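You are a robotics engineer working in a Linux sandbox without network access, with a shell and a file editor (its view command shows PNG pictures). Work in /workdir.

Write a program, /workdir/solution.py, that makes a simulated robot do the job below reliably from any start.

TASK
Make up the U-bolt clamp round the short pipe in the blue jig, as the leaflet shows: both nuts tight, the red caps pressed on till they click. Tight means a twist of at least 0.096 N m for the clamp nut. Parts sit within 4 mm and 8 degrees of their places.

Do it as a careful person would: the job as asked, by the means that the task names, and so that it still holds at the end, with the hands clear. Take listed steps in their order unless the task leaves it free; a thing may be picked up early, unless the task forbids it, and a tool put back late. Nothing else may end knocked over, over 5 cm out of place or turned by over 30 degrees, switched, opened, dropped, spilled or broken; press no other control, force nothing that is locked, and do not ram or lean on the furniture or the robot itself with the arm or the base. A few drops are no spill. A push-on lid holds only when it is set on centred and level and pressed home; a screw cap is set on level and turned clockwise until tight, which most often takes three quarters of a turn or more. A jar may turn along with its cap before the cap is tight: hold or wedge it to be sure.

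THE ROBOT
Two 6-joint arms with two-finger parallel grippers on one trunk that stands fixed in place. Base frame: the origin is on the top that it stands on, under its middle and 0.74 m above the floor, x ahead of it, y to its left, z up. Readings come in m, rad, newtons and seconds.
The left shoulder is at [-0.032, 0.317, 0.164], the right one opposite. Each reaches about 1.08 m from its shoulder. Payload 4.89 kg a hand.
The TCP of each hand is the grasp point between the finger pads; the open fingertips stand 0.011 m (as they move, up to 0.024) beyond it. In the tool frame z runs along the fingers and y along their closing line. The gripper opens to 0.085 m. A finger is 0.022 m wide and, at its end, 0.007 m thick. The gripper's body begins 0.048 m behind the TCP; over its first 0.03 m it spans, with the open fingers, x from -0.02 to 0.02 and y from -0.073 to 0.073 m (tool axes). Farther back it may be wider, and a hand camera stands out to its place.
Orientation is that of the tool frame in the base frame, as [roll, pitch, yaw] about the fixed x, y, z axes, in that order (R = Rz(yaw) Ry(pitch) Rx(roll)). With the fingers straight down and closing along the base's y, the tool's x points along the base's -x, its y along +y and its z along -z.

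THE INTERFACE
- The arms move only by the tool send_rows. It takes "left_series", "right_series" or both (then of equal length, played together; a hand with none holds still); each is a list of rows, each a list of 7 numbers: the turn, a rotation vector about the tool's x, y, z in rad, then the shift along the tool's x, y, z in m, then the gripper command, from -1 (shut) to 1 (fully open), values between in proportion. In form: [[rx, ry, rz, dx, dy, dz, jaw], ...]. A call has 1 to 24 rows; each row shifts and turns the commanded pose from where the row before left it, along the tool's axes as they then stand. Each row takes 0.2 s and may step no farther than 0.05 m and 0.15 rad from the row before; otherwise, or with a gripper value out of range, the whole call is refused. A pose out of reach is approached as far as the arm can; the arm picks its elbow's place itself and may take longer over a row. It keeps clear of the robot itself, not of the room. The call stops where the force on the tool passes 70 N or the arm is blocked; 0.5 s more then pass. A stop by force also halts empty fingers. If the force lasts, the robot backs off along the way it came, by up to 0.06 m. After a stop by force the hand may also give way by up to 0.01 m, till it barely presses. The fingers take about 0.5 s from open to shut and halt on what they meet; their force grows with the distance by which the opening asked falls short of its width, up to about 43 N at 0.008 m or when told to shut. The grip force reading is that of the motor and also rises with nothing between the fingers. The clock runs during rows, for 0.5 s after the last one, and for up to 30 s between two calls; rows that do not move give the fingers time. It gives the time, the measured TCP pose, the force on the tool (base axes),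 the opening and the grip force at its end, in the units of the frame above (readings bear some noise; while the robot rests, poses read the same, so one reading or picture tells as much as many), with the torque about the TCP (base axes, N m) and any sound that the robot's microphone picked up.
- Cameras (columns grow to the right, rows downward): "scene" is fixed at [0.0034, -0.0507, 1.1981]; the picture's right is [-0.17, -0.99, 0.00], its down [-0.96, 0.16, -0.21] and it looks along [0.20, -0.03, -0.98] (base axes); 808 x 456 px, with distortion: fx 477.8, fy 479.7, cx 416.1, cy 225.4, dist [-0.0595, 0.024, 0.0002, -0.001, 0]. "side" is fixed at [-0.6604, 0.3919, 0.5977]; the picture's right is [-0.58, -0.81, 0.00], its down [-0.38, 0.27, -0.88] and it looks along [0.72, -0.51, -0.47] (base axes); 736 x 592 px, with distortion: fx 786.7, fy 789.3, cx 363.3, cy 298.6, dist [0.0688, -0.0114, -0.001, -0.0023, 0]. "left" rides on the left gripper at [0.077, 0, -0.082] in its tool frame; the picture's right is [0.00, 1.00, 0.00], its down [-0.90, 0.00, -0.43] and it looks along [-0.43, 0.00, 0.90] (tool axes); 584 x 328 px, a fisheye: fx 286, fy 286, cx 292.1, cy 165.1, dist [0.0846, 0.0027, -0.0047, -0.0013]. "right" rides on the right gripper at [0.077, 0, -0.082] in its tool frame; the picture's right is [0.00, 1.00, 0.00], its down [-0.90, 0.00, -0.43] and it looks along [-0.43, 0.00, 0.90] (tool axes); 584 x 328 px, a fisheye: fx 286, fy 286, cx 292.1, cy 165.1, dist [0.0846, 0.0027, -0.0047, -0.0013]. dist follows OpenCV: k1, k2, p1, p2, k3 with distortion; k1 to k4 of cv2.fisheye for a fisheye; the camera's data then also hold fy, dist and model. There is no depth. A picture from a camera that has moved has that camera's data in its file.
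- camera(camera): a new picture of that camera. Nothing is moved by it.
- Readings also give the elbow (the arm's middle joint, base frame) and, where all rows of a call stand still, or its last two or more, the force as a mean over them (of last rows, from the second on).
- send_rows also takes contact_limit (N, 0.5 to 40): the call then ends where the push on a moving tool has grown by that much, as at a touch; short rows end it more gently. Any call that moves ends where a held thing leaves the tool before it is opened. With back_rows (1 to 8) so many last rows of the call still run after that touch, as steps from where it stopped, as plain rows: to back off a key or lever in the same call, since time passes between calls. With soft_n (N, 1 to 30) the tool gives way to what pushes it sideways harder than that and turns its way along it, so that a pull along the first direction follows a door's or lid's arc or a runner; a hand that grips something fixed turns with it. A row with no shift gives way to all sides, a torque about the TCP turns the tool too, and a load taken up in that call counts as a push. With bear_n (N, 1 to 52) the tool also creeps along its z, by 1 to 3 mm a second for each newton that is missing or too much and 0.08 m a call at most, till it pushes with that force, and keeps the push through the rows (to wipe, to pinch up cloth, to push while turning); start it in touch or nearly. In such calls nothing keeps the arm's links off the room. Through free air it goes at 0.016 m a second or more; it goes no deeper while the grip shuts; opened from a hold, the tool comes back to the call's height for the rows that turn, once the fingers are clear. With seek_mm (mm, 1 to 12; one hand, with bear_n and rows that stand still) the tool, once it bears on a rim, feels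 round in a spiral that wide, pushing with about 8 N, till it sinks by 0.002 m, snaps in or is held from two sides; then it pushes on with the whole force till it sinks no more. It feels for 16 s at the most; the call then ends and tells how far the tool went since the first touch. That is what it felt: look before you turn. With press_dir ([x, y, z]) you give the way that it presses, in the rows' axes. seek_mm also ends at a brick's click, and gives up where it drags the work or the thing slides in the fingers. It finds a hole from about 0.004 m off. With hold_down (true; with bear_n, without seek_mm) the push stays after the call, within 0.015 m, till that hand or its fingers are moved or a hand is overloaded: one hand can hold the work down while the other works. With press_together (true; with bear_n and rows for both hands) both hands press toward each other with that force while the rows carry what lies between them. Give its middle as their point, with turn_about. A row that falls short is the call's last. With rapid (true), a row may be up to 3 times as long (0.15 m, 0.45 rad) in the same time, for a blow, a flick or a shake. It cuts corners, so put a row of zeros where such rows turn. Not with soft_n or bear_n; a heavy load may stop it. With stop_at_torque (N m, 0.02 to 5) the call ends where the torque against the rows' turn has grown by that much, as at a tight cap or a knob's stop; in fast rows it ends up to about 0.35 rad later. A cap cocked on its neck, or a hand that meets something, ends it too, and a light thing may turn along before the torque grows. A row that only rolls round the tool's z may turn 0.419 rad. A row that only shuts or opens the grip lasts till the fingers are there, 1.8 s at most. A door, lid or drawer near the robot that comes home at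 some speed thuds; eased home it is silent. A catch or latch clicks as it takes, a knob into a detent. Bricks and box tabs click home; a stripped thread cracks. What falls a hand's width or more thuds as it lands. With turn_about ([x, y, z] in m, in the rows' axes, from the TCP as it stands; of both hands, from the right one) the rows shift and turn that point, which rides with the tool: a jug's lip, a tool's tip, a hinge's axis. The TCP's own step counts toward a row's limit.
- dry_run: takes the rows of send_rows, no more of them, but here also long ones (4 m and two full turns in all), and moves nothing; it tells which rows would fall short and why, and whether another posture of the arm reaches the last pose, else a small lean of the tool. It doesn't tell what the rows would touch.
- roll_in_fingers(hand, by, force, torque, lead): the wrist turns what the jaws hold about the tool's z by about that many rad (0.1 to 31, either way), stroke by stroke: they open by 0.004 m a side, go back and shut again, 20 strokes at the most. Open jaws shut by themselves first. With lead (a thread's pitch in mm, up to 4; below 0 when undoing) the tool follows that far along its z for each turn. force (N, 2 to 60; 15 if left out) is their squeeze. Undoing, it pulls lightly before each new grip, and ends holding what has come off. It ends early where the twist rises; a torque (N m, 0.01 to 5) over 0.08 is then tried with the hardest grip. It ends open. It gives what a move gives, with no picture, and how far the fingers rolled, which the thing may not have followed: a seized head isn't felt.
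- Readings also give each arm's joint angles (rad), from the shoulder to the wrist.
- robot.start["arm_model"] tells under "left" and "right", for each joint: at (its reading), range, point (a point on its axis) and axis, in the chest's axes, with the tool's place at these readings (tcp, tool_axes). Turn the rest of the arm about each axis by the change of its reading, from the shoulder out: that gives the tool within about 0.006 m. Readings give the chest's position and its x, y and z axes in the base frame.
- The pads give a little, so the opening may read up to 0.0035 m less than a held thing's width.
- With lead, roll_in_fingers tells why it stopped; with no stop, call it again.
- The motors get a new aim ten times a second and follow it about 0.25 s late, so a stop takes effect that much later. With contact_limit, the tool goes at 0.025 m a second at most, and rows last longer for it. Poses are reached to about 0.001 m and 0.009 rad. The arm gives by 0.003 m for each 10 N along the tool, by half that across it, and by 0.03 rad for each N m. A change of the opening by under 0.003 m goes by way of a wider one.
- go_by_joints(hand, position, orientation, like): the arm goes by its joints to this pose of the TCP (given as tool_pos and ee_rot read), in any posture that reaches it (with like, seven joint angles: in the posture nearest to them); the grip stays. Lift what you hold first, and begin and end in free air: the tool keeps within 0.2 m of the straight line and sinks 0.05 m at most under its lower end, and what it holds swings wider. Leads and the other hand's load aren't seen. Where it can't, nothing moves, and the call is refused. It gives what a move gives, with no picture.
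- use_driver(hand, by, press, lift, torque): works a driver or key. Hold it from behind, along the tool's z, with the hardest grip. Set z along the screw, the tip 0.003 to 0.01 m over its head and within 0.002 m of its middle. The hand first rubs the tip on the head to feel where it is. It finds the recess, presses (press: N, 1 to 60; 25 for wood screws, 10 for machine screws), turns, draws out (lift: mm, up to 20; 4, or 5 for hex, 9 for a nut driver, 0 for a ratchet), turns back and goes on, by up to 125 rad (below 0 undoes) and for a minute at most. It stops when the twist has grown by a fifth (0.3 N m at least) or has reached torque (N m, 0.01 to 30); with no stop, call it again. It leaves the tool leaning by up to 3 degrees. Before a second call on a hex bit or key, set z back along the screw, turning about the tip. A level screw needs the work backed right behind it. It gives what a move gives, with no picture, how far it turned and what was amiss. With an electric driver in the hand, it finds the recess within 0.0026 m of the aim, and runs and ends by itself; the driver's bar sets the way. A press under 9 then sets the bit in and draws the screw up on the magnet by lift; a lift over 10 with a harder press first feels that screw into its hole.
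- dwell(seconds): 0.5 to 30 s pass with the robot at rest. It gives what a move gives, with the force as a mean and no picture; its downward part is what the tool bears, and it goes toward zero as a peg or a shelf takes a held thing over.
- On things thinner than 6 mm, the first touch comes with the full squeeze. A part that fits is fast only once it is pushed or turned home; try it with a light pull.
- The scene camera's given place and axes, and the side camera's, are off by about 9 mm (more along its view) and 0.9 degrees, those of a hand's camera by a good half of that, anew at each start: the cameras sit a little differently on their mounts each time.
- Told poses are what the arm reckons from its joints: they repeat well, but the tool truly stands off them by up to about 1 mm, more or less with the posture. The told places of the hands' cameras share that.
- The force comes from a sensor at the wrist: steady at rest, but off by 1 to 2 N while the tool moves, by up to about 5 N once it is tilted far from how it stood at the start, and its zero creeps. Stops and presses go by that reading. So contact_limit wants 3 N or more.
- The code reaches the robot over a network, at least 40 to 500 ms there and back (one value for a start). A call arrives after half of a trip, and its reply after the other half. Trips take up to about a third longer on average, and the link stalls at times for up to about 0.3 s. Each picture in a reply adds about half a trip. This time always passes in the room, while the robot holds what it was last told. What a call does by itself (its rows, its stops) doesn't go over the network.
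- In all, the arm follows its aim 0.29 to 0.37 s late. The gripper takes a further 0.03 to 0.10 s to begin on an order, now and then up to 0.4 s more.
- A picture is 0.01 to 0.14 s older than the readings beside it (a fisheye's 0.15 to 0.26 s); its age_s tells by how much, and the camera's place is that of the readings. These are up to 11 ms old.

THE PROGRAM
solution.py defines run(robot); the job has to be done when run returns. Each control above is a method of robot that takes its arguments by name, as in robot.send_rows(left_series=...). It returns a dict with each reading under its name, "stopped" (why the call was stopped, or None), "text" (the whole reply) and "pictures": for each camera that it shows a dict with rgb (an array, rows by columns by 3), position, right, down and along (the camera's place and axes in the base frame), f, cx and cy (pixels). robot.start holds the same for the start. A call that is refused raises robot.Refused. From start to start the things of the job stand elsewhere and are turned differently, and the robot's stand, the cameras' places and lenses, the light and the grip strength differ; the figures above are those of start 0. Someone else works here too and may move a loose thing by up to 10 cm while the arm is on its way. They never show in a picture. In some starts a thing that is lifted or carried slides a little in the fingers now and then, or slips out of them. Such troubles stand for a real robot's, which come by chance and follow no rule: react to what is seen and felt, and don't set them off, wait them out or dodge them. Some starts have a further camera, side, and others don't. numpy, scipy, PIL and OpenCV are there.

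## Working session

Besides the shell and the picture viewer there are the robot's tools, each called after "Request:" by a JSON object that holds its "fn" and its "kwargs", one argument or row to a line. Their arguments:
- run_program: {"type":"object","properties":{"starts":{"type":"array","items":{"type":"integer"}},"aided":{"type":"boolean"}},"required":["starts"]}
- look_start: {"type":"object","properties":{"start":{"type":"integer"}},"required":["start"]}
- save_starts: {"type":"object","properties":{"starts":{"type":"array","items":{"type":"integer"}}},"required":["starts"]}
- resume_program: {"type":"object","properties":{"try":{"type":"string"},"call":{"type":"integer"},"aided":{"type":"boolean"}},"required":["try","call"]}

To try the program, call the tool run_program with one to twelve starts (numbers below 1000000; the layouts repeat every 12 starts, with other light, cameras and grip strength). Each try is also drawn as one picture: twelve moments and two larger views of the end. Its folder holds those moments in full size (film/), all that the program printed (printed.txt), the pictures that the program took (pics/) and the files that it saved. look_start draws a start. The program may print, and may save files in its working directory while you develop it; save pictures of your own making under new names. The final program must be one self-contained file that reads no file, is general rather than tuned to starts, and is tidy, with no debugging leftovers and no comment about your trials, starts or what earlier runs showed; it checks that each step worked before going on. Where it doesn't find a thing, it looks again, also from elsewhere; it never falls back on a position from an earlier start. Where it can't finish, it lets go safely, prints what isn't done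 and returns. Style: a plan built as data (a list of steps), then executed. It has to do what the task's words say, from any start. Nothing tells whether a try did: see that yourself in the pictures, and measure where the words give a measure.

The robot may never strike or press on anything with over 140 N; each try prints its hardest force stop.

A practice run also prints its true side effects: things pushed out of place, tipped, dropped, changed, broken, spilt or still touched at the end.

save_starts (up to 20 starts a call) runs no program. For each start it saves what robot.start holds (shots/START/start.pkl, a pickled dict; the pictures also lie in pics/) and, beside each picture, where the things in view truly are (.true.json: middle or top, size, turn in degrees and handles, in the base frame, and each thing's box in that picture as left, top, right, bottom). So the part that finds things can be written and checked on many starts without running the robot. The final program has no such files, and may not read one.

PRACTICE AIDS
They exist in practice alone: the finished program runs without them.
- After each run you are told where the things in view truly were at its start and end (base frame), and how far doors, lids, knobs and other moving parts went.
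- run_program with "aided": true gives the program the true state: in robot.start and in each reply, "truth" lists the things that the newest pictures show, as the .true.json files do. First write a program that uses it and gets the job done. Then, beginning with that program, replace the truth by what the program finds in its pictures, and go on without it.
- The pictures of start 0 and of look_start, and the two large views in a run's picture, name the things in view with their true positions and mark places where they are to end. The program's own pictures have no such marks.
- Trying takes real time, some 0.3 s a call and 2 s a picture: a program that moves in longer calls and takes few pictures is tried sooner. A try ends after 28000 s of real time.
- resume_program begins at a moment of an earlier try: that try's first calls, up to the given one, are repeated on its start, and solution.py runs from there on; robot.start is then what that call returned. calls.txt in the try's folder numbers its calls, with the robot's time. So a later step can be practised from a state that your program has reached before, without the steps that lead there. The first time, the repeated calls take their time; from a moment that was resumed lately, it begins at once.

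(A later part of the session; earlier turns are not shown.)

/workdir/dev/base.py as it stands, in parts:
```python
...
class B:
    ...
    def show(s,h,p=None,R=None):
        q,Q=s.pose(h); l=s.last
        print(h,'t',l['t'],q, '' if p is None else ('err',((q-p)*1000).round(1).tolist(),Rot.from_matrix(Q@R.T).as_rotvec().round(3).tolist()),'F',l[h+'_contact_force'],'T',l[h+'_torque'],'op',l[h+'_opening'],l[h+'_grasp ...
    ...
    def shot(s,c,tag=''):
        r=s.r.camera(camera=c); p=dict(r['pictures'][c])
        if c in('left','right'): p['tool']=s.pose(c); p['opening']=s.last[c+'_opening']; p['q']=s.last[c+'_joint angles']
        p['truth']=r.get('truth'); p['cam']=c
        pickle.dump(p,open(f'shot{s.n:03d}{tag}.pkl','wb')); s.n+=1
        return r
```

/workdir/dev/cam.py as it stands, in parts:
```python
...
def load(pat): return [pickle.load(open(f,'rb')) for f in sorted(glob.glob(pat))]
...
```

```bash
cd /workdir; cat > src/a_geometry.py <<'E'
"""Make up a U-bolt clamp round a short pipe in a jig, with two arms and their hand cameras.

Parts are found by fitting their edges to the pictures, moves are planned against a
model of the arms and the bench, and the job itself is the list of steps in PLAN.
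Poses are 4 x 4 matrices. Lengths are in metres, but the parts are drawn in millimetres.
"""
import itertools
from dataclasses import dataclass, field

import cv2
import numpy as np
from scipy.optimize import least_squares
from scipy.spatial import ConvexHull
from scipy.spatial.transform import Rotation

MM = 0.001
PI = np.pi
X, Y, Z = np.eye(3)
inverse = np.linalg.inv


class Setback(Exception):
    """An action did not work out; the step may be tried again."""


# ---------------------------------------------------------------- geometry

def frame(place=(0, 0, 0), turn=(0, 0, 0)):
    pose = np.eye(4)
    pose[:3, :3] = cv2.Rodrigues(np.array(turn, float))[0]
    pose[:3, 3] = place
    return pose


def turned(axis, angle):
    return frame(turn=axis * angle)


def moved(pose, shift=(0, 0, 0), turn=(0, 0, 0)):
    """The pose shifted, and turned about its own origin, in the outer frame's axes."""
    result = frame(turn=turn) @ pose
    result[:3, 3] = pose[:3, 3] + shift
    return result


def carry(pose, points):
    return np.asarray(points) @ pose[:3, :3].T + pose[:3, 3]


def length(vectors):
    return np.sqrt(np.einsum('...i,...i', vectors, vectors))


def unit(vectors):
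    return vectors / (length(vectors)[..., None] + 1e-12)


def difference(start, end):
    """The shift and the rotation vector that lead from one pose to another."""
    turn = Rotation.from_matrix(end[:3, :3] @ start[:3, :3].T).as_rotvec()
    return end[:3, 3] - start[:3, 3], turn


def straight(start, end, step=0.03, twist=0.14):
    """Evenly spaced poses along a straight line, without the first."""
    shift, turn = difference(start, end)
    count = int(max(length(shift) / step, length(turn) / twist)) + 1
    return [moved(start, shift * k / count, turn * k / count) for k in range(1, count + 1)]


def segment_distance(points, starts, ends):
    """Distances from points (..., n, 3) to segments (..., m, 3), as (..., n, m)."""
    along = (ends - starts)[..., None, :, :]
    offset = points[..., :, None, :] - starts[..., None, :, :]
    share = np.einsum('...i,...i', offset, along) / (length(along) ** 2 + 1e-12)
    return length(offset - np.clip(share, 0, 1)[..., None] * along)


def hull(points):
    """The faces of a convex solid, as rows (normal, offset) that are negative inside."""
    return np.unique(ConvexHull(points).equations.round(7), axis=0)


def corners(xs, ys, zs):
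    return np.array(list(itertools.product(xs, ys, zs)), float)


def solid_distance(points, solids):
    """A lower bound on the distance from each point to the nearest solid."""
    nearest = np.full(points.shape[:-1], np.inf)
    for faces in solids:
        nearest = np.minimum(nearest, (points @ faces[:, :3].T + faces[:, 3]).max(-1))
    return nearest


def screened(points, eye, solids, inset=0.3 * MM):
    """Which points have a solid between them and the eye."""
    hidden = np.zeros(len(points), bool)
    for faces in solids:
        depth = points @ faces[:, :3].T + faces[:, 3] + inset
        rate = (eye - points) @ faces[:, :3].T + 1e-12
        enter = np.where(rate < 0, -depth / rate, 0).max(1).clip(0)
        leave = np.where(rate > 0, -depth / rate, 1).min(1).clip(None, 1)
        hidden |= enter < leave
    return hidden


E
cat > src/d_motion.py <<'E'
# ---------------------------------------------------------------- the arms

HANDS = {'right': -1, 'left': 1}
DOWN = turned(X, PI)
JOINT_LOW = np.array([-2.9, -1.6, 0.2, -1.1, 0.5, -2.98])
JOINT_HIGH = np.array([2.9, 1.9, 2.8, 4.7, 2.64, 2.98])
JOINT_COST = np.array([1, 1, 0.8, 0.5, 0.5, 0.25])
PARKED = {'left': np.array([1.75, 0.03, 0.45, 0.48, PI / 2, 0.5]),
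          'right': np.array([2.3, 0.0, 0.45, 0.45, PI / 2, 0.5])}
UPPER_ARM, FOREARM, WRIST_SIDE, WRIST_LINK, HAND_LENGTH = 0.425, 0.392, 0.134, 0.1, 0.242
FULLY_OPEN = 0.085

# Capsules of an arm: foot, shoulder, upper arm, elbow, forearm and three wrist links.
LINK_RADII = np.array([0.066, 0.062, 0.054, 0.06, 0.042, 0.042, 0.042, 0.042])
LINK_BALLS = [0, 4, 9, 4, 12, 6, 5, 5]
# Capsules of the camera mast between the arms: start, end, radius.
MAST = np.array([[0, 0, 0, 0, 0, 0.03, 0.05],
                 [0, 0, 0.1, -0.2, 0, 0.9, 0.02],
                 [-0.07, 0.012, 0.1, 0.064, 0.012, 0.1, 0.018],
                 [-0.07, -0.012, 0.1, 0.064, -0.012, 0.1, 0.018],
                 [-0.2, -0.04, 0.97, -0.2, 0.04, 0.97, 0.07]])


def arm_root(hand):
    return np.array([0.06, 0.42 * HANDS[hand], 0.164])


def arm_axes(hand, swing):
    """The level directions along the arm's plane and across it."""
    cos, sin, side = np.cos(swing), np.sin(swing), HANDS[hand]
    return cos * X - side * sin * Y, -sin * X - side * cos * Y


def forward(hand, joints):
    """Tool poses, and the starts and ends of the links' capsules, for rows of joint angles."""
    swing, lift, bend, nod, lean, roll = np.atleast_2d(joints).T[..., None]
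    out, across = arm_axes(hand, swing)
    root = arm_root(hand) + 0 * out
    upper = UPPER_ARM * (np.sin(lift) * out + np.cos(lift) * Z)
    elbow = root + 0.007 * across + upper
    wrist = elbow + FOREARM * (np.sin(lift + bend) * out + np.cos(lift + bend) * Z)
    knuckle = wrist + (WRIST_SIDE - 0.007) * across
    pitch = lift + bend - nod
    link = np.cos(pitch) * out - np.sin(pitch) * Z
    head = knuckle + WRIST_LINK * link
    z = np.cos(lean) * across - np.sin(lean) * (np.sin(pitch) * out + np.cos(pitch) * Z)
    x = HANDS[hand] * np.sin(roll) * np.cross(z, link) - np.cos(roll) * link
    tools = np.tile(np.eye(4), (len(out), 1, 1))
    tools[:, :3] = np.stack([x, np.cross(z, x), z, head + HAND_LENGTH * z], -1)
    starts = [root - 0.16 * Z, root + 0.04 * across, root + 0.138 * across, elbow, elbow,
              wrist - 0.02 * across, knuckle - 0.015 * link, head - 0.02 * z]
    ends = [root + 0.015 * Z, root + 0.158 * across, root + 0.138 * across + upper,
            elbow + 0.145 * across, wrist, knuckle, head + 0.01 * link, head + 0.1 * z]
    return tools, np.stack(starts, 1), np.stack(ends, 1)


def backward(hand, tools):
    """Joint angles for tool poses, with the elbow up; rows of NaN where there are none."""
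    tools = np.reshape(tools, (-1, 4, 4))
    x, z = tools[:, :3, 0], tools[:, :3, 2]
    head = tools[:, :3, 3] - HAND_LENGTH * z - arm_root(hand)
    with np.errstate(invalid='ignore'):
        swing = (np.arctan2(-HANDS[hand] * head[:, 1], head[:, 0])
                 - np.arcsin(WRIST_SIDE / length(head[:, :2])))
        out, across = arm_axes(hand, swing[:, None])
        lean = np.arccos((z * across).sum(1))
        pitch = np.arctan2(-(z * out).sum(1), -z[:, 2])
        link = np.cos(pitch)[:, None] * out - np.sin(pitch)[:, None] * Z
        knuckle = head - WRIST_LINK * link
        far, high = (knuckle * out).sum(1), knuckle[:, 2]
        bend = np.arccos((far ** 2 + high ** 2 - UPPER_ARM ** 2 - FOREARM ** 2)
                         / (2 * UPPER_ARM * FOREARM))
    lift = np.arctan2(far, high) - np.arctan2(FOREARM * np.sin(bend),
                                              UPPER_ARM + FOREARM * np.cos(bend))
    roll = np.arctan2(HANDS[hand] * (x * np.cross(z, link)).sum(1), -(x * link).sum(1))
    joints = np.stack([swing, lift, bend, lift + bend - pitch, lean, roll], 1)
    joints[~((joints > JOINT_LOW) & (joints < JOINT_HIGH)).all(1)] = np.nan
    return joints


def fingertip(opening):
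    """How far the fingertips stand beyond the TCP; they swing on parallel links."""
    return np.sqrt(0.057 ** 2 - (opening / 2 - 0.0063) ** 2) - 0.033


def hand_balls(opening):
    """Balls (x, y, z, radius) in the tool's frame that cover the gripper and its camera."""
    half, tip = opening / 2, fingertip(opening)
    balls = [(0, 0, -0.11, 0.04), (0.05, 0, -0.11, 0.016), (0.083, 0, -0.094, 0.024)]
    for side in (-1, 1):
        balls += [(x, side * (half + 0.0035), tip - back, 0.0045)
                  for x in (-0.0075, 0, 0.0075) for back in (0.0045, 0.012)]
        for x in (-0.005, 0.005):
            balls += [(x, side * (half + 0.007), tip - 0.024, 0.008),
                      (x, side * (half + 0.012), tip - 0.04, 0.013),
                      (x, side * (0.5 * half + 0.033), tip - 0.06, 0.016),
                      (x, side * (0.25 * half + 0.047), -0.07, 0.017)]
        balls.append((0, side * 0.02, -0.076, 0.028))
    return np.array(balls)


@dataclass
class Space:
    """What one arm has to keep clear of, and the search for ways through it."""
    hand: str
    balls: np.ndarray
    capsules: np.ndarray
    room: list
    things: list
    gap: float

    def clearance(self, joints):
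        """The room to spare at each row of joint angles; below zero where it is too tight."""
        joints = np.atleast_2d(joints)
        result = np.full(len(joints), -1.0)
        known = ~np.isnan(joints).any(1)
        if not known.any():
            return result
        tools, starts, ends = forward(self.hand, joints[known])
        link = np.repeat(np.arange(8), LINK_BALLS)
        share = np.concatenate([np.linspace(0, 1, count) for count in LINK_BALLS])[:, None]
        in_hand = self.balls[:, :3] @ tools[:, :3, :3].transpose(0, 2, 1) + tools[:, None, :3, 3]
        points = np.hstack([starts[:, link] * (1 - share) + ends[:, link] * share, in_hand])
        radii = np.concatenate([LINK_RADII[link], self.balls[:, 3]])
        wrist = sum(LINK_BALLS[:5])
        others = segment_distance(points, self.capsules[:, :3], self.capsules[:, 3:6])
        own = segment_distance(points[:, wrist:], starts[:, :3], ends[:, :3])
        spare = [(others - self.capsules[:, 6]).min(2) - radii - 0.008 - self.gap / 2,
                 (own - LINK_RADII[:3]).min(2) - radii[wrist:] - 0.008,
                 solid_distance(points, self.room) - radii - 0.008 - self.gap / 2,
                 solid_distance(points[:, wrist:], self.things) - radii[wrist:] - self.gap]
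        result[known] = np.hstack(spare).min(1)
        return result

    def passable(self, start, end, least=0.0):
        count = int(np.abs((end - start) * JOINT_COST).sum() / 0.04) + 2
        way = np.linspace(start, end, count)
        return all(self.clearance(part).min() >= least for part in (way[::6], way))

    def route(self, start, goal, rounds=250):
        """Joint angles to pass through, from two random trees grown till they meet."""
        least = min(0.0, self.clearance([start, goal]).min() - MM)
        if self.passable(start, goal, least):
            return [start, goal]
        random = np.random.default_rng(0)
        low, high = np.minimum(start, goal), np.maximum(start, goal)
        trees = [[start]], [[goal]]
        vias = [backward(self.hand, moved(tool, rise * Z))[0]
                for rise in (0.06, 0.15) for tool in forward(self.hand, [start, goal])[0]]
        for spread in np.linspace(0.3, 1.2, rounds):
            via = random.uniform(low - spread, high + spread)
            via[3:5] = np.array([via[1] + via[2], PI / 2]) + random.normal(0, 0.1 * spread, 2)
            vias.append(np.clip(via, JOINT_LOW, JOINT_HIGH))
        for via in np.array(vias)[self.clearance(vias) > 0]:
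            joined = []
            for tree in trees:
                nearest = sorted(tree, key=lambda way: length((way[-1] - via) * JOINT_COST))
                way = next((w for w in nearest[:3] if self.passable(w[-1], via, least)), None)
                if way:
                    tree.append(way + [via])
                    joined.append(way)
            if len(joined) == 2:
                return self.shortened(joined[0] + [via] + joined[1][::-1], least)
        return None

    def shortened(self, way, least):
        for skip in range(len(way) - 1, 1, -1):
            if self.passable(way[0], way[skip], least):
                return way[:1] + self.shortened(way[skip:], least)
        return way[:1] + self.shortened(way[1:], least) if len(way) > 1 else way


def poses_along(hand, way):
    """Tool poses, one for each row, that take the arm through these joint angles."""
    poses = []
    for start, end in zip(way, way[1:]):
        fine = forward(hand, np.linspace(start, end, 21))[0]
        steps = np.array([difference(a, b) for a, b in zip(fine, fine[1:])])
        count = int((20 * length(steps) / [0.04, 0.135]).max()) + 1
        poses += list(forward(hand, np.linspace(start, end, count + 1))[0])
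    return poses


def rows_between(start, poses, opening):
    jaw = float(np.clip(2 * opening / FULLY_OPEN - 1, -1, 1))
    rows = []
    for before, after in zip([start] + poses, poses):
        shift, turn = difference(np.eye(4), inverse(before) @ after)
        rows.append([*turn.tolist(), *shift.tolist(), jaw])
    return rows


E
cat > /tmp/reach.py <<'E'
exec(open('/workdir/src/a_geometry.py').read()+open('/workdir/src/d_motion.py').read())
import json,glob,time
def space(h,op,wall):
    o='left' if h=='right' else 'right'; _,a,b=forward(o,PARKED[o])
    return Space(h,hand_balls(op),np.vstack([MAST,np.c_[a[0],b[0],LINK_RADII]]),[np.array([[0,-1,0,wall]])],[],0.002)
for h in HANDS: print(h,space(h,.085,.54).clearance(PARKED[h]))
for x in np.arange(0.4,-0.06,-0.02):
    s=''
    for y in np.arange(0.40,-0.47,-0.02):
        r=''
        for h in('left','right'):
            sp=space(h,0.035,0.55); best='.'
            for k,t in enumerate((0,0.2,0.4,0.6)):
                G=[frame([x,y,0.026],Z*a)@DOWN@turned(Y,tt) for a in np.arange(12)*PI/6 for tt in {t,-t}]
                c=np.minimum(sp.clearance(backward(h,G)),sp.clearance(backward(h,[g@frame(-0.06*Z) for g in G])))
                if (c>0).any(): best=str(k); break
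            r+=best
        s+=r+' '
    print(f'{x:5.2f}',s)
print('     ',' '.join(f'{abs(y*100):2.0f}' for y in np.arange(0.40,-0.47,-0.02)))
E
time python3 /tmp/reach.py
```

```text
right [0.14198233]
left [0.01173768]
 0.40 10 00 00 00 00 00 00 00 00 00 00 00 00 00 00 00 00 00 00 00 00 00 00 00 00 00 00 00 00 00 00 00 00 00 00 00 00 00 00 00 00 10 10 10 
 0.38 10 00 00 00 00 00 00 00 00 00 00 00 00 00 00 00 00 00 00 00 00 00 00 00 00 00 00 00 00 00 00 00 00 00 00 00 00 00 00 00 00 00 10 10 
 0.36 00 00 00 00 00 00 00 00 00 00 00 00 00 00 00 00 00 00 00 00 00 00 00 00 00 00 00 00 00 00 00 00 00 00 00 00 00 00 00 00 00 00 10 10 
 0.34 00 00 00 00 00 00 00 00 00 00 00 00 00 00 00 00 00 00 00 00 00 00 00 00 00 00 00 00 00 00 00 00 00 00 00 00 00 00 00 00 00 00 00 10 
 0.32 00 00 00 00 00 00 00 00 00 00 00 00 00 00 00 00 00 00 00 00 00 00 00 00 00 00 00 00 00 00 00 00 00 00 00 00 00 00 00 00 00 00 00 10 
 0.30 00 00 00 00 00 00 00 00 00 00 00 00 00 00 00 00 00 00 00 00 00 00 00 00 00 00 00 00 00 00 00 00 00 00 00 00 00 00 00 00 00 00 00 10 
 0.28 10 10 10 10 00 00 00 00 00 00 00 00 00 00 00 00 00 00 00 00 00 00 00 00 00 00 00 00 00 00 00 00 00 00 00 00 00 01 01 01 01 01 01 11 
 0.26 10 10 10 10 10 10 00 00 00 00 00 00 00 00 00 00 00 00 00 00 00 00 00 00 00 00 00 00 00 00 00 00 00 00 00 01 01 01 01 01 01 01 01 01 
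 0.24 10 10 10 10 10 10 10 00 00 00 00 00 00 00 00 00 00 00 00 00 00 00 00 00 00 00 00 00 00 00 00 00 00 00 01 01 01 01 01 01 01 01 01 01 
 0.22 20 20 20 10 10 10 10 10 00 10 10 10 10 00 00 00 00 00 00 00 00 00 00 00 00 00 00 00 00 00 00 00 00 01 01 01 01 01 02 02 02 02 02 02 
 0.20 20 20 20 20 20 10 10 10 10 10 10 10 10 10 00 00 00 00 00 00 00 00 00 00 00 00 00 00 00 00 00 00 01 01 01 01 02 02 02 02 02 02 02 12 
 0.18 30 20 20 20 20 20 10 10 10 10 10 20 10 10 10 00 00 00 00 00 00 00 00 00 00 00 00 00 00 00 00 01 01 01 01 02 02 02 02 02 03 03 13 12 
 0.16 31 31 31 20 20 20 20 20 10 20 20 20 20 10 10 10 00 00 00 00 00 00 00 00 00 00 00 00 00 00 00 01 01 01 02 02 02 02 13 13 13 13 13 13 
 0.14 .. .. 31 31 20 20 20 20 20 20 20 20 20 10 10 10 00 00 00 00 00 00 00 00 00 00 00 00 00 00 01 01 01 01 02 02 02 13 13 .. .. .. .. .. 
 0.12 .. .. .. .1 31 20 30 30 20 20 20 20 20 20 10 10 10 00 00 00 00 00 00 00 00 00 00 00 00 00 01 01 01 02 02 02 13 13 .. .. .. .. .. .. 
 0.10 .. .. .. .. 31 30 .0 30 20 30 30 20 20 20 10 10 10 00 11 22 22 22 11 00 00 00 00 00 00 00 01 01 01 02 02 02 13 .. .. .. .. .. .. .. 
 0.08 .. .. .. .. .1 .0 .0 30 30 30 30 20 20 20 20 10 30 21 22 .. 33 .. 22 11 00 00 00 00 00 00 01 01 01 02 02 03 13 .. .. .. .. .. .. .. 
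 0.06 .. .. .. .. .1 .0 .0 .0 30 30 30 30 20 20 20 10 30 31 .. .. .. .. .. 11 00 00 00 00 00 00 01 01 01 02 02 03 13 .. .. .. .. .. .. .. 
 0.04 .. .. .. .. .1 .0 .0 .0 30 30 30 30 20 21 21 11 .1 .. .. .. .. .. .. .. 10 10 10 10 00 00 01 01 01 02 02 03 13 .. .. .. .. .. .. .. 
 0.02 .. .. .. .. .1 .0 .0 .0 30 30 30 30 21 21 21 11 .2 .. .. .. .. .. .. .. 20 10 10 10 10 00 01 01 01 02 02 02 13 .. .. .. .. .. .. .. 
-0.00 .. .. .. .1 .1 .0 .0 .0 30 30 30 30 21 21 22 12 .3 .. .. .. .. .. .. .. 30 20 20 10 10 00 01 01 01 02 02 02 13 13 .. .. .. .. .. .. 
-0.02 .. .. .2 .1 .1 .0 .0 .0 30 30 30 21 21 21 22 .2 .. .. .. .. .. .. .. .. .0 20 20 10 10 10 01 01 01 01 02 02 02 13 13 .. .. .. .. .. 
-0.04 .. .3 .2 .1 .0 .0 .0 .0 30 30 30 21 21 21 22 .2 33 .. .. .. .. .. .. .. 31 20 20 10 10 10 00 01 01 01 02 02 02 02 13 13 .3 .. .. .3 
      40 38 36 34 32 30 28 26 24 22 20 18 16 14 12 10  8  6  4  2  0  2  4  6  8 10 12 14 16 18 20 22 24 26 28 30 32 34 36 38 40 42 44 46
real	0m9.965s
user	0m9.167s
sys	0m0.757s
```

```bash
cd /workdir; cat > /tmp/reach2.py <<'E'
exec(open('/tmp/reach.py').read().split('for h in HANDS')[0])
for i in range(12):
    seen={}
    for f in glob.glob(f'shots/{i}/pics/*.true.json')+glob.glob(f'shots/{i+12}/pics/*.true.json'):
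        for t in json.load(open(f))['things']: seen[(t['name'],tuple(np.round(t['centre'],2)))]=t
    out=[]
    for t in seen.values():
        n=t['name']; yaw=np.radians(t['yaw']); x,y,_=t['centre']
        spec={'u-bolt':(yaw+PI/2+np.arange(2)*PI,.085,.085),'short pipe':(yaw+PI/2+np.arange(2)*PI,.06,.032),'saddle':(yaw+np.arange(2)*PI,.04,.032),'clamp washer':(np.arange(12)*PI/6,.036,.047),'clamp nut':(yaw+PI/2+np.arange(6)*PI/3,.032,.026),'red thread cap':(np.arange(12)*PI/6,.028,.028)}.get(n)
        if not spec: continue
        r=''
        for h in('left','right'):
            sp=space(h,spec[1],0.59 if i in(0,3,5) else 0.54); best='.'
            for k,tl in enumerate((0,0.1,0.2,0.3,0.4,0.5,0.6,0.7)):
                G=[frame([x,y,spec[2]],Z*a)@DOWN@frame(X*o)@turned(Y,tt) for a in spec[0] for tt in {tl,-tl} for o in ([-.029,.029] if 'pipe' in n else [0])]
                c=np.minimum(sp.clearance(backward(h,G)),sp.clearance(backward(h,[g@frame(-0.06*Z) for g in G])))
                if (c>0).any(): best=str(k); break
            r+=best
        out.append(f"{n.split()[-1]}:{r}"+(f'({x},{y},{t["yaw"]})' if '0' not in r else ''))
    print(i,*sorted(out))
E
python3 /tmp/reach2.py
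cat > solution.py <<'E'
import sys,re; sys.path.insert(0,'/workdir/dev')
from base import *
exec(open('/workdir/src/a_geometry.py').read()+open('/workdir/src/d_motion.py').read())
def run(robot):
    b=B(robot)
    def q(h): return np.delete(b.last[h+'_joint angles'],2)
    def tool(h):
        T=np.eye(4); T[:3,3],T[:3,:3]=b.pose(h); return T
    def space(h,op,gap=0.015):
        o='left' if h=='right' else 'right'; _,s,e=forward(o,q(o))
        return Space(h,hand_balls(op),np.vstack([MAST,np.c_[s[0],e[0],LINK_RADII]]),[np.array([[0,-1,0,.59]]),np.array([[-1,0,0,.6]]),hull(corners([.27,.7],[-.4,.3],[0,.27])),hull(corners([.17,.7],[-1,-.59],[0,.26]))],[np.array([[0,0,1,-.1]])],gap)
    def send(h,poses,op):
        rows=rows_between(tool(h),poses,op)
        for i in range(0,len(rows),24): b.last=robot.send_rows(**{h+'_series':rows[i:i+24]})
        b.show(h)
    def go(h,goal,op=.085):
        t=time.time(); way=space(h,op).route(q(h),goal); print('route',len(way),time.time()-t); send(h,poses_along(h,way),op); print((q(h)-goal).round(3))
    for h in HANDS: send(h,straight(tool(h),moved(tool(h),Z*(0.37-tool(h)[2,3]))),.085)
    rng=np.random.default_rng(1)
    def probe(h,op,box,n):
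        sp=space(h,op,0); sp.things=[]; sp.room=[]; k=0
        while k<n:
            G=frame([rng.uniform(*box[0]),rng.uniform(*box[1]),0.028],Z*rng.uniform(0,2*PI))@DOWN@turned(Y,rng.choice([0,0,.3,-.3]))
            d=unit(box[2]-G[:3,3]*[1,1,0]); way=[moved(G,d*s) for s in np.arange(0,0.1,0.001)]; c=sp.clearance(backward(h,way))
            if c[0]<0.015 or c[-1]>-0.02 or (c==-1).any(): continue
            r=sp.route(q(h),backward(h,G)[0])
            if r is None: continue
            ps=poses_along(h,r); ps=ps[::-1][::len(ps)//8+1][::-1]
            try: res=robot.dry_run(**{h+'_series':rows_between(tool(h),ps+[way[-1]],op)})
            except robot.Refused as e: print(e); continue
            m=re.search(r'row (\d+): the arm would (.*?); short by ([\d.]+)',res['text']); k+=1
            if not m: print(res['text'],c[-1]); continue
            i=int(round(99-float(m[3])*1000))
            if int(m[1])!=len(ps)+1 or i<0: print('early',res['text'][:130]); continue
            J=backward(h,way[i]); T,s,e=forward(h,J); pts=carry(T[0],sp.balls[:,:3]); D=segment_distance(pts,sp.capsules[:,:3],sp.capsules[:,3:6])-sp.capsules[:,6]-sp.balls[:,3:]; a,k2=np.unravel_index(D.argmin(),D.shape)
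            print(h,m[2],way[i][:3,3].round(3),'gap mm',round(c[i]*1000+8,1),'hand ball',sp.balls[a].round(3),'cap',k2,round(D.min()*1000,1))
    go('left',PARKED['left'])
    go('right',backward('right',frame([.2,-.05,.2],Z*PI*1.3)@DOWN)[0],.035); b.shot('scene')
    probe('right',.035,([-.03,.2],[-.2,.15],np.zeros(3)),30)
    probe('right',.035,([-.03,.25],[.15,.35],np.array([.06,.42,0])),12)
    probe('right',.035,([-.03,.35],[-.3,-.1],np.array([.06,-.42,0])),12)
    go('right',PARKED['right'])
    go('left',backward('left',frame([.2,-.1,.2],Z*PI*.7)@DOWN)[0],.035); b.shot('scene'); b.shot('side')
    probe('left',.035,([-.03,.25],[-.4,-.2],np.array([.06,-.42,0])),20)
    probe('left',.035,([.03,.15],[-.35,-.1],np.array([-.4,-.2,0])),10)
E
```

```text
0 cap:03 cap:03 nut:00 nut:05 pipe:00 saddle:31(0.001,0.165,68.0) u-bolt:00 washer:00 washer:00
1 cap:00 cap:11(0.107,-0.029,-89.0) nut:00 nut:03 pipe:00 saddle:00 u-bolt:60 washer:00 washer:01
2 cap:00 cap:00 nut:00 nut:00 pipe:10 saddle:00 u-bolt:30 washer:00 washer:01
3 cap:00 cap:00 nut:03 nut:40 pipe:50 saddle:00 u-bolt:00 washer:00 washer:00
4 cap:00 cap:01 nut:00 nut:01 pipe:40 saddle:20 u-bolt:20 washer:01 washer:02
5 cap:00 cap:03 nut:00 nut:33(0.067,-0.058,100.0) pipe:66(0.027,0.094,95.0) saddle:00 u-bolt:00 washer:00 washer:01
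6 cap:00 cap:04 nut:02 nut:15(-0.019,-0.347,139.0) pipe:40 saddle:00 u-bolt:00 washer:00 washer:00
7 cap:00 cap:04 nut:00 nut:10 pipe:00 saddle:00 u-bolt:00 washer:00 washer:00
8 cap:00 cap:01 nut:00 nut:04 pipe:00 saddle:70 u-bolt:50 washer:00 washer:00
9 cap:00 cap:00 nut:03 nut:04 pipe:00 saddle:00 u-bolt:30 washer:01 washer:01
10 cap:11(0.11,-0.026,109.0) cap:20 nut:00 nut:00 pipe:00 saddle:32(0.054,0.109,76.0) u-bolt:10 washer:00 washer:01
11 cap:00 cap:02 nut:00 nut:00 pipe:.0 saddle:00 u-bolt:30 washer:02 washer:03
```

Request:
{"fn": "run_program", "kwargs": {
  "starts": [0],
  "aided": true
}}

```text
start 0: the program ran to its end; ended at 57 s after 97 calls; force stops 0; side effects: none; picture: runs/005_start0/film.png
truly, at the start (base frame, m): u-bolt middle [0.207, 0.146, 0.051], turned -82.0 degrees; short pipe middle [0.296, 0.295, 0.021], turned 52.0 degrees; saddle middle [0.001, 0.165, 0.008], turned 68.0 degrees; clamp washer middle [0.164, -0.155, 0.027], turned -75.0 degrees; clamp washer middle [0.178, -0.209, 0.027], turned -75.0 degrees; clamp nut middle [0.131, -0.323, 0.005], turned 49.0 degrees; red thread cap middle [0.065, -0.266, 0.008], turned 102.0 degrees; clamp nut middle [0.238, 0.049, 0.005], turned -153.0 degrees; red thread cap middle [-0.004, -0.282, 0.008], turned 28.0 degrees; leaflet middle [0.413, -0.057, 0.133], turned -76.0 degrees; rack post middle [0.211, -0.614, 0.128], turned -90.0 degrees; rack post middle [0.211, -0.686, 0.128], turned -90.0 degrees; washer board middle [0.171, -0.182, 0.015], turned -75.0 degrees; black holder middle [0.208, 0.146, 0.026], turned -82.0 degrees; post holder middle [0.215, -0.65, 0.015], turned -90.0 degrees
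truly, at the end (base frame, m): u-bolt middle [0.207, 0.146, 0.051], turned -82.0 degrees; short pipe middle [0.296, 0.295, 0.021], turned 52.0 degrees; saddle middle [0.001, 0.165, 0.008], turned 68.0 degrees; clamp washer middle [0.164, -0.155, 0.027], turned -75.0 degrees; clamp washer middle [0.178, -0.209, 0.027], turned -75.0 degrees; clamp nut middle [0.131, -0.323, 0.005], turned 49.0 degrees; red thread cap middle [0.065, -0.266, 0.008], turned 102.0 degrees; clamp nut middle [0.238, 0.049, 0.005], turned -153.0 degrees; red thread cap middle [-0.004, -0.282, 0.008], turned 28.0 degrees; washer board middle [0.171, -0.182, 0.015], turned -75.0 degrees; leaflet middle [0.413, -0.057, 0.133], turned -76.0 degrees; black holder middle [0.208, 0.146, 0.026], turned -82.0 degrees; pipe rest middle [0.15, 0.29, 0.01], turned -90.0 degrees
5  0.051 -0.07   0.017] cap 5 28.5
left meet the other arm [ 0.093 -0.254  0.028] gap mm 9.5 hand ball [ 0.083  0.    -0.094  0.024] cap 5 9.5
left meet the robot's body [ 0.128 -0.323  0.028] gap mm 31.0 hand ball [-0.008  0.021  0.018  0.004] cap 5 31.0
left meet the robot's body [ 0.061 -0.263  0.028] gap mm 22.7 hand ball [-0.005 -0.051 -0.07   0.017] cap 5 22.7
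left meet the robot's body [ 0.171 -0.331  0.028] gap mm 29.9 hand ball [-0.005 -0.051 -0.07   0.017] cap 5 29.9
left meet the robot's body [ 0.046 -0.259  0.028] gap mm 28.0 hand ball [ 0.005  0.051 -0.07   0.017] cap 5 28.0
left meet the robot's body [ 0.199 -0.332  0.028] gap mm 24.0 hand ball [-0.005 -0.051 -0.07   0.017] cap 5 24.0
left meet the robot's body [ 0.053 -0.258  0.028] gap mm 22.8 hand ball [-0.005 -0.051 -0.07   0.017] cap 5 22.8
left meet the other arm [ 0.108 -0.293  0.028] gap mm 6.7 hand ball [ 0.083  0.    -0.094  0.024] cap 5 6.7
left meet the robot's body [-0.004 -0.278  0.028] gap mm 30.0 hand ball [-0.005  0.051 -0.07   0.017] cap 5 30.0
left meet the robot's body [ 0.086 -0.263  0.028] gap mm 24.0 hand ball [ 0.005  0.051 -0.07   0.017] cap 5 24.0
left meet the robot's body [ 0.188 -0.331  0.028] gap mm 30.3 hand ball [ 0.005  0.051 -0.07   0.017] cap 5 30.3
left meet the robot's body [ 0.094 -0.281  0.028] gap mm 9.0 hand ball [ 0.083  0.    -0.094  0.024] cap 5 9.0
left meet the robot's body [ 0.026 -0.222  0.028] gap mm 6.2 hand ball [ 0.083  0.    -0.094  0.024] cap 5 65.1
left meet the robot's body [ 0.019 -0.164  0.028] gap mm -3.9 hand ball [-0.005  0.051 -0.07   0.017] cap 0 66.4
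left meet the robot's body [ 0.044 -0.141  0.028] gap mm 4.5 hand ball [ 0.083  0.    -0.094  0.024] cap 3 46.0
left meet the robot's body [ 0.059 -0.203  0.028] gap mm 4.8 hand ball [ 0.083  0.    -0.094  0.024] cap 3 42.1
left meet the robot's body [ 0.044 -0.172  0.028] gap mm -3.7 hand ball [ 0.    0.   -0.11  0.04] cap 3 73.7
left meet the robot's body [-0.013 -0.15   0.028] gap mm -1.9 hand ball [ 0.005 -0.042 -0.037  0.016] cap 0 46.3
left meet the robot's body [ 0.04  -0.203  0.028] gap mm 5.3 hand ball [ 0.083  0.    -0.094  0.024] cap 5 80.1
left meet the robot's body [ 0.04  -0.149  0.028] gap mm 5.8 hand ball [-0.005  0.042 -0.037  0.016] cap 0 51.6
left meet the robot's body [ 0.045 -0.115  0.028] gap mm -2.2 hand ball [-0.005 -0.051 -0.07   0.017] cap 3 24.4
left meet the robot's body [ 0.044 -0.112  0.028] gap mm -3.2 hand ball [-0.005 -0.051 -0.07   0.017] cap 3 25.9
```

```bash
cd /workdir; cut -c1-200 runs/005_start0/printed.txt | head -80
```

```text
right t 1.5 [ 0.5096 -0.5289  0.3703]  F [0.2, 0.3, -1.0] T [-0.01, 0.01, 0.03] op 0.0853 0.0 stop None {"right joints allow a turn about the tool's z of": [3.491, -2.443]}
left t 2.7 [ 0.3849 -0.0485  0.3695]  F [0.0, 0.0, -0.2] T [0.0, 0.02, -0.01] op 0.0853 0.0 stop None {"left joints allow a turn about the tool's z of": [3.665, -2.269]}
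route 3 0.050043344497680664
left t 9.6 [-0.1238  0.1546  0.6944]  F [-0.2, 0.4, 0.1] T [-0.07, -0.02, 0.0] op 0.0853 0.1 stop None {"left joints allow a turn about the tool's z of": [3.491, -2.443]}
[-0.001  0.003 -0.005 -0.005  0.002 -0.003]
route 4 0.051444292068481445
right t 16.1 [ 0.2005 -0.0498  0.1996]  F [0.2, 0.2, 0.2] T [0.0, 0.01, 0.03] op 0.0353 0.1 stop None {"right joints allow a turn about the tool's z of": [3.142, -2.967]}
[ 0.     0.001  0.     0.003  0.    -0.   ]
right meet the robot's body [ 0.057 -0.051  0.028] gap mm 0.6 hand ball [-0.008  0.021  0.018  0.004] cap 0 0.6
right meet the robot's body [ 0.012 -0.075  0.028] gap mm 10.5 hand ball [-0.005  0.03  -0.017  0.013] cap 0 10.5
every row is in reach -0.033564910683162544
every row is in reach -0.040030129508588363
right meet the robot's body [0.078 0.053 0.028] gap mm -9.0 hand ball [-0.005 -0.051 -0.07   0.017] cap 2 -9.0
every row is in reach -0.04035791491309736
right meet the robot's body [ 0.035 -0.085  0.028] gap mm -1.6 hand ball [-0.005  0.042 -0.037  0.016] cap 0 -1.6
right meet the robot's body [0.078 0.041 0.028] gap mm 0.9 hand ball [ 0.005  0.042 -0.037  0.016] cap 0 0.9
right meet the robot's body [ 0.035 -0.055  0.028] gap mm -0.2 hand ball [-0.005 -0.051 -0.07   0.017] cap 3 -0.2
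every row is in reach -0.021334860711031703
every row is in reach -0.030476404932629358
right meet the robot's body [ 0.045 -0.098  0.028] gap mm -2.0 hand ball [-0.005  0.051 -0.07   0.017] cap 3 -2.0
right meet the robot's body [0.105 0.02  0.028] gap mm -30.5 hand ball [ 0.     0.02  -0.076  0.028] cap 2 -30.5
right meet the robot's body [-0.013 -0.096  0.028] gap mm -2.3 hand ball [-0.005 -0.051 -0.07   0.017] cap 3 -2.3
right meet the robot's body [0.077 0.085 0.028] gap mm 4.1 hand ball [-0.005 -0.042 -0.037  0.016] cap 0 18.5
right meet the robot's body [0.057 0.076 0.028] gap mm -21.3 hand ball [-0.005 -0.051 -0.07   0.017] cap 2 -21.3
right meet the robot's body [ 0.102 -0.114  0.028] gap mm -10.2 hand ball [ 0.083  0.    -0.094  0.024] cap 3 -10.2
right meet the robot's body [ 0.053 -0.052  0.028] gap mm -13.7 hand ball [ 0.083  0.    -0.094  0.024] cap 1 -13.7
right meet the robot's body [ 0.045 -0.06   0.028] gap mm -1.5 hand ball [ 0.    -0.02  -0.076  0.028] cap 3 -1.5
right meet the robot's body [ 0.042 -0.096  0.028] gap mm -6.2 hand ball [-0.005 -0.051 -0.07   0.017] cap 3 -6.2
right meet the robot's body [0.039 0.096 0.028] gap mm -6.7 hand ball [-0.005 -0.051 -0.07   0.017] cap 2 -6.7
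right meet the robot's body [0.026 0.094 0.028] gap mm -8.3 hand ball [ 0.005  0.051 -0.07   0.017] cap 2 -8.3
every row is in reach -0.024599680322753347
right meet the robot's body [0.023 0.089 0.028] gap mm 7.0 hand ball [-0.008 -0.021  0.018  0.004] cap 0 19.9
right meet the robot's body [0.081 0.048 0.028] gap mm -12.0 hand ball [ 0.    -0.02  -0.076  0.028] cap 2 -12.0
right meet the robot's body [0.103 0.074 0.028] gap mm -6.4 hand ball [ 0.005  0.051 -0.07   0.017] cap 2 -6.4
right meet the robot's body [ 0.091 -0.028  0.028] gap mm -26.7 hand ball [ 0.    -0.02  -0.076  0.028] cap 3 -26.7
right meet the robot's body [-0.02  -0.077  0.028] gap mm 5.3 hand ball [-0.005 -0.03  -0.017  0.013] cap 0 5.3
right meet the robot's body [0.091 0.076 0.028] gap mm -0.1 hand ball [ 0.005  0.051 -0.07   0.017] cap 2 5.0
right meet the robot's body [-0.013 -0.074  0.028] gap mm 9.3 hand ball [-0.005 -0.03  -0.017  0.013] cap 0 9.9
right meet the robot's body [0.081 0.27  0.028] gap mm 19.0 hand ball [ 0.005  0.051 -0.07   0.017] cap 5 19.0
right meet the robot's body [0.021 0.278 0.028] gap mm 32.8 hand ball [-0.005  0.051 -0.07   0.017] cap 5 32.8
right meet the other arm [0.176 0.352 0.028] gap mm 27.0 hand ball [ 0.    0.   -0.11  0.04] cap 5 29.0
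right meet the robot's body [0.158 0.295 0.028] gap mm 31.0 hand ball [ 0.005  0.051 -0.07   0.017] cap 5 31.0
right meet the other arm [0.189 0.334 0.028] gap mm 5.3 hand ball [ 0.    0.   -0.11  0.04] cap 5 21.2
right meet the robot's body [0.196 0.353 0.028] gap mm 11.5 hand ball [ 0.005  0.051 -0.07   0.017] cap 5 11.5
right meet the other arm [0.051 0.284 0.028] gap mm 27.1 hand ball [-0.005 -0.051 -0.07   0.017] cap 5 27.1
early right hand would fall short: row 9 (row 9: the arm would meet the robot's body; short by 0.1 m and 0.0 rad; no clear posture reach
right meet the robot's body [0.016 0.274 0.028] gap mm 19.6 hand ball [ 0.083  0.    -0.094  0.024] cap 6 19.6
right meet the other arm [0.125 0.302 0.028] gap mm 8.0 hand ball [ 0.083  0.    -0.094  0.024] cap 5 8.0
right meet the other arm [0.15  0.275 0.028] gap mm 8.2 hand ball [ 0.083  0.    -0.094  0.024] cap 5 8.2
right meet the robot's body [0.049 0.262 0.028] gap mm 24.4 hand ball [ 0.005 -0.051 -0.07   0.017] cap 5 24.4
right meet the robot's body [ 0.047 -0.206  0.028] gap mm 12.1 hand ball [-0.005  0.051 -0.07   0.017] cap 3 102.3
right meet the robot's body [ 0.077 -0.209  0.028] gap mm 16.8 hand ball [-0.005  0.051 -0.07   0.017] cap 3 105.0
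right meet the robot's body [ 0.014 -0.219  0.028] gap mm 15.3 hand ball [-0.005  0.051 -0.07   0.017] cap 0 112.6
right meet the robot's body [ 0.018 -0.217  0.028] gap mm 16.2 hand ball [-0.005  0.051 -0.07   0.017] cap 0 111.0
right meet the robot's body [ 0.204 -0.289  0.028] gap mm 15.5 hand ball [ 0.005  0.051 -0.07   0.017] cap 3 232.3
right meet the robot's body [ 0.185 -0.245  0.028] gap mm 13.5 hand ball [ 0.083  0.    -0.094  0.024] cap 3 189.7
right meet the robot's body [ 0.065 -0.211  0.028] gap mm 16.0 hand ball [-0.005  0.051 -0.07   0.017] cap 3 107.9
right meet the robot's body [ 0.135 -0.235  0.028] gap mm 14.1 hand ball [-0.005  0.051 -0.07   0.017] cap 3 145.0
right meet the robot's body [ 0.031 -0.23   0.028] gap mm 15.4 hand ball [-0.005  0.051 -0.07   0.017] cap 0 131.6
right meet the robot's body [ 0.057 -0.207  0.028] gap mm 13.7 hand ball [-0.005  0.051 -0.07   0.017] cap 3 102.8
right meet the robot's body [ 0.092 -0.235  0.028] gap mm 13.8 hand ball [-0.005  0.051 -0.07   0.017] cap 3 137.9
right meet the robot's body [ 0.036 -0.242  0.028] gap mm 10.1 hand ball [ 0.    0.   -0.11  0.04] cap 3 142.9
route 3 0.051277875900268555
right t 42.5 [-0.2204 -0.3066  0.7009]  F [0.4, 0.6, 0.0] T [-0.05, 0.04, 0.02] op 0.085 0.0 stop None {"right joints allow a turn about the tool's z of": [2.443, -3.491]}
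[-0.005  0.007 -0.015 -0.01  -0.004 -0.003]
route 3 0.05881977081298828
left t 50.0 [ 0.2    -0.0997  0.2   ]  F [-0.8, 0.5, 0.0] T [-0.07, -0.11, 0.02] op 0.0356 0.1 stop None {"left joints allow a turn about the tool's z of": [3.142, -2.793]}
[-0.    -0.001  0.001 -0.001  0.    -0.002]
left meet the robot's body [ 0.077 -0.311  0.028] gap mm 27.4 hand ball [-0.008  0.021  0.018  0.004] cap 5 27.4
left meet the robot's body [ 0.184 -0.349  0.028] gap mm 20.1 hand ball [ 0.083  0.    -0.094  0.024] cap 5 20.1
left meet the other arm [ 0.022 -0.288  0.028] gap mm 29.3 hand ball [ 0.    0.   -0.11  0.04] cap 5 31.3
left meet the other arm [ 0.175 -0.353  0.028] gap mm 24.9 hand ball [-0.005  0.051 -0.07   0.017] cap 5 24.9
left meet the other arm [ 0.115 -0.252  0.028] gap mm 5.0 hand ball [ 0.083  0.    -0.094  0.024] cap 5 5.0
left meet the other arm [ 0.053 -0.282  0.028] gap mm 30.2 hand ball [ 0.    0.   -0.11  0.04] cap 5 32.2
left meet the other arm [ 0.157 -0.288  0.028] gap mm 7.0 hand ball [ 0.083  0.    -0.094  0.024] cap 5 7.0
left meet the robot's body [ 0.028 -0.26   0.028] gap mm 28.5 hand ball [-0.005  0.051 -0.07   0.017] cap 5 28.5
left meet the other arm [ 0.093 -0.254  0.028] gap mm 9.5 hand ball [ 0.083  0.    -0.094  0.024] cap 5 9.5
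left meet the robot's body [ 0.128 -0.323  0.028] gap mm 31.0 hand ball [-0.008  0.021  0.018  0.004] cap 5 31.0
left meet the robot's body [ 0.061 -0.263  0.028] gap mm 22.7 hand ball [-0.005 -0.051 -0.07   0.017] cap 5 22.7
left meet the robot's body [ 0.171 -0.331  0.028] gap mm 29.9 hand ball [-0.005 -0.051 -0.07   0.017] cap 5 29.9
```

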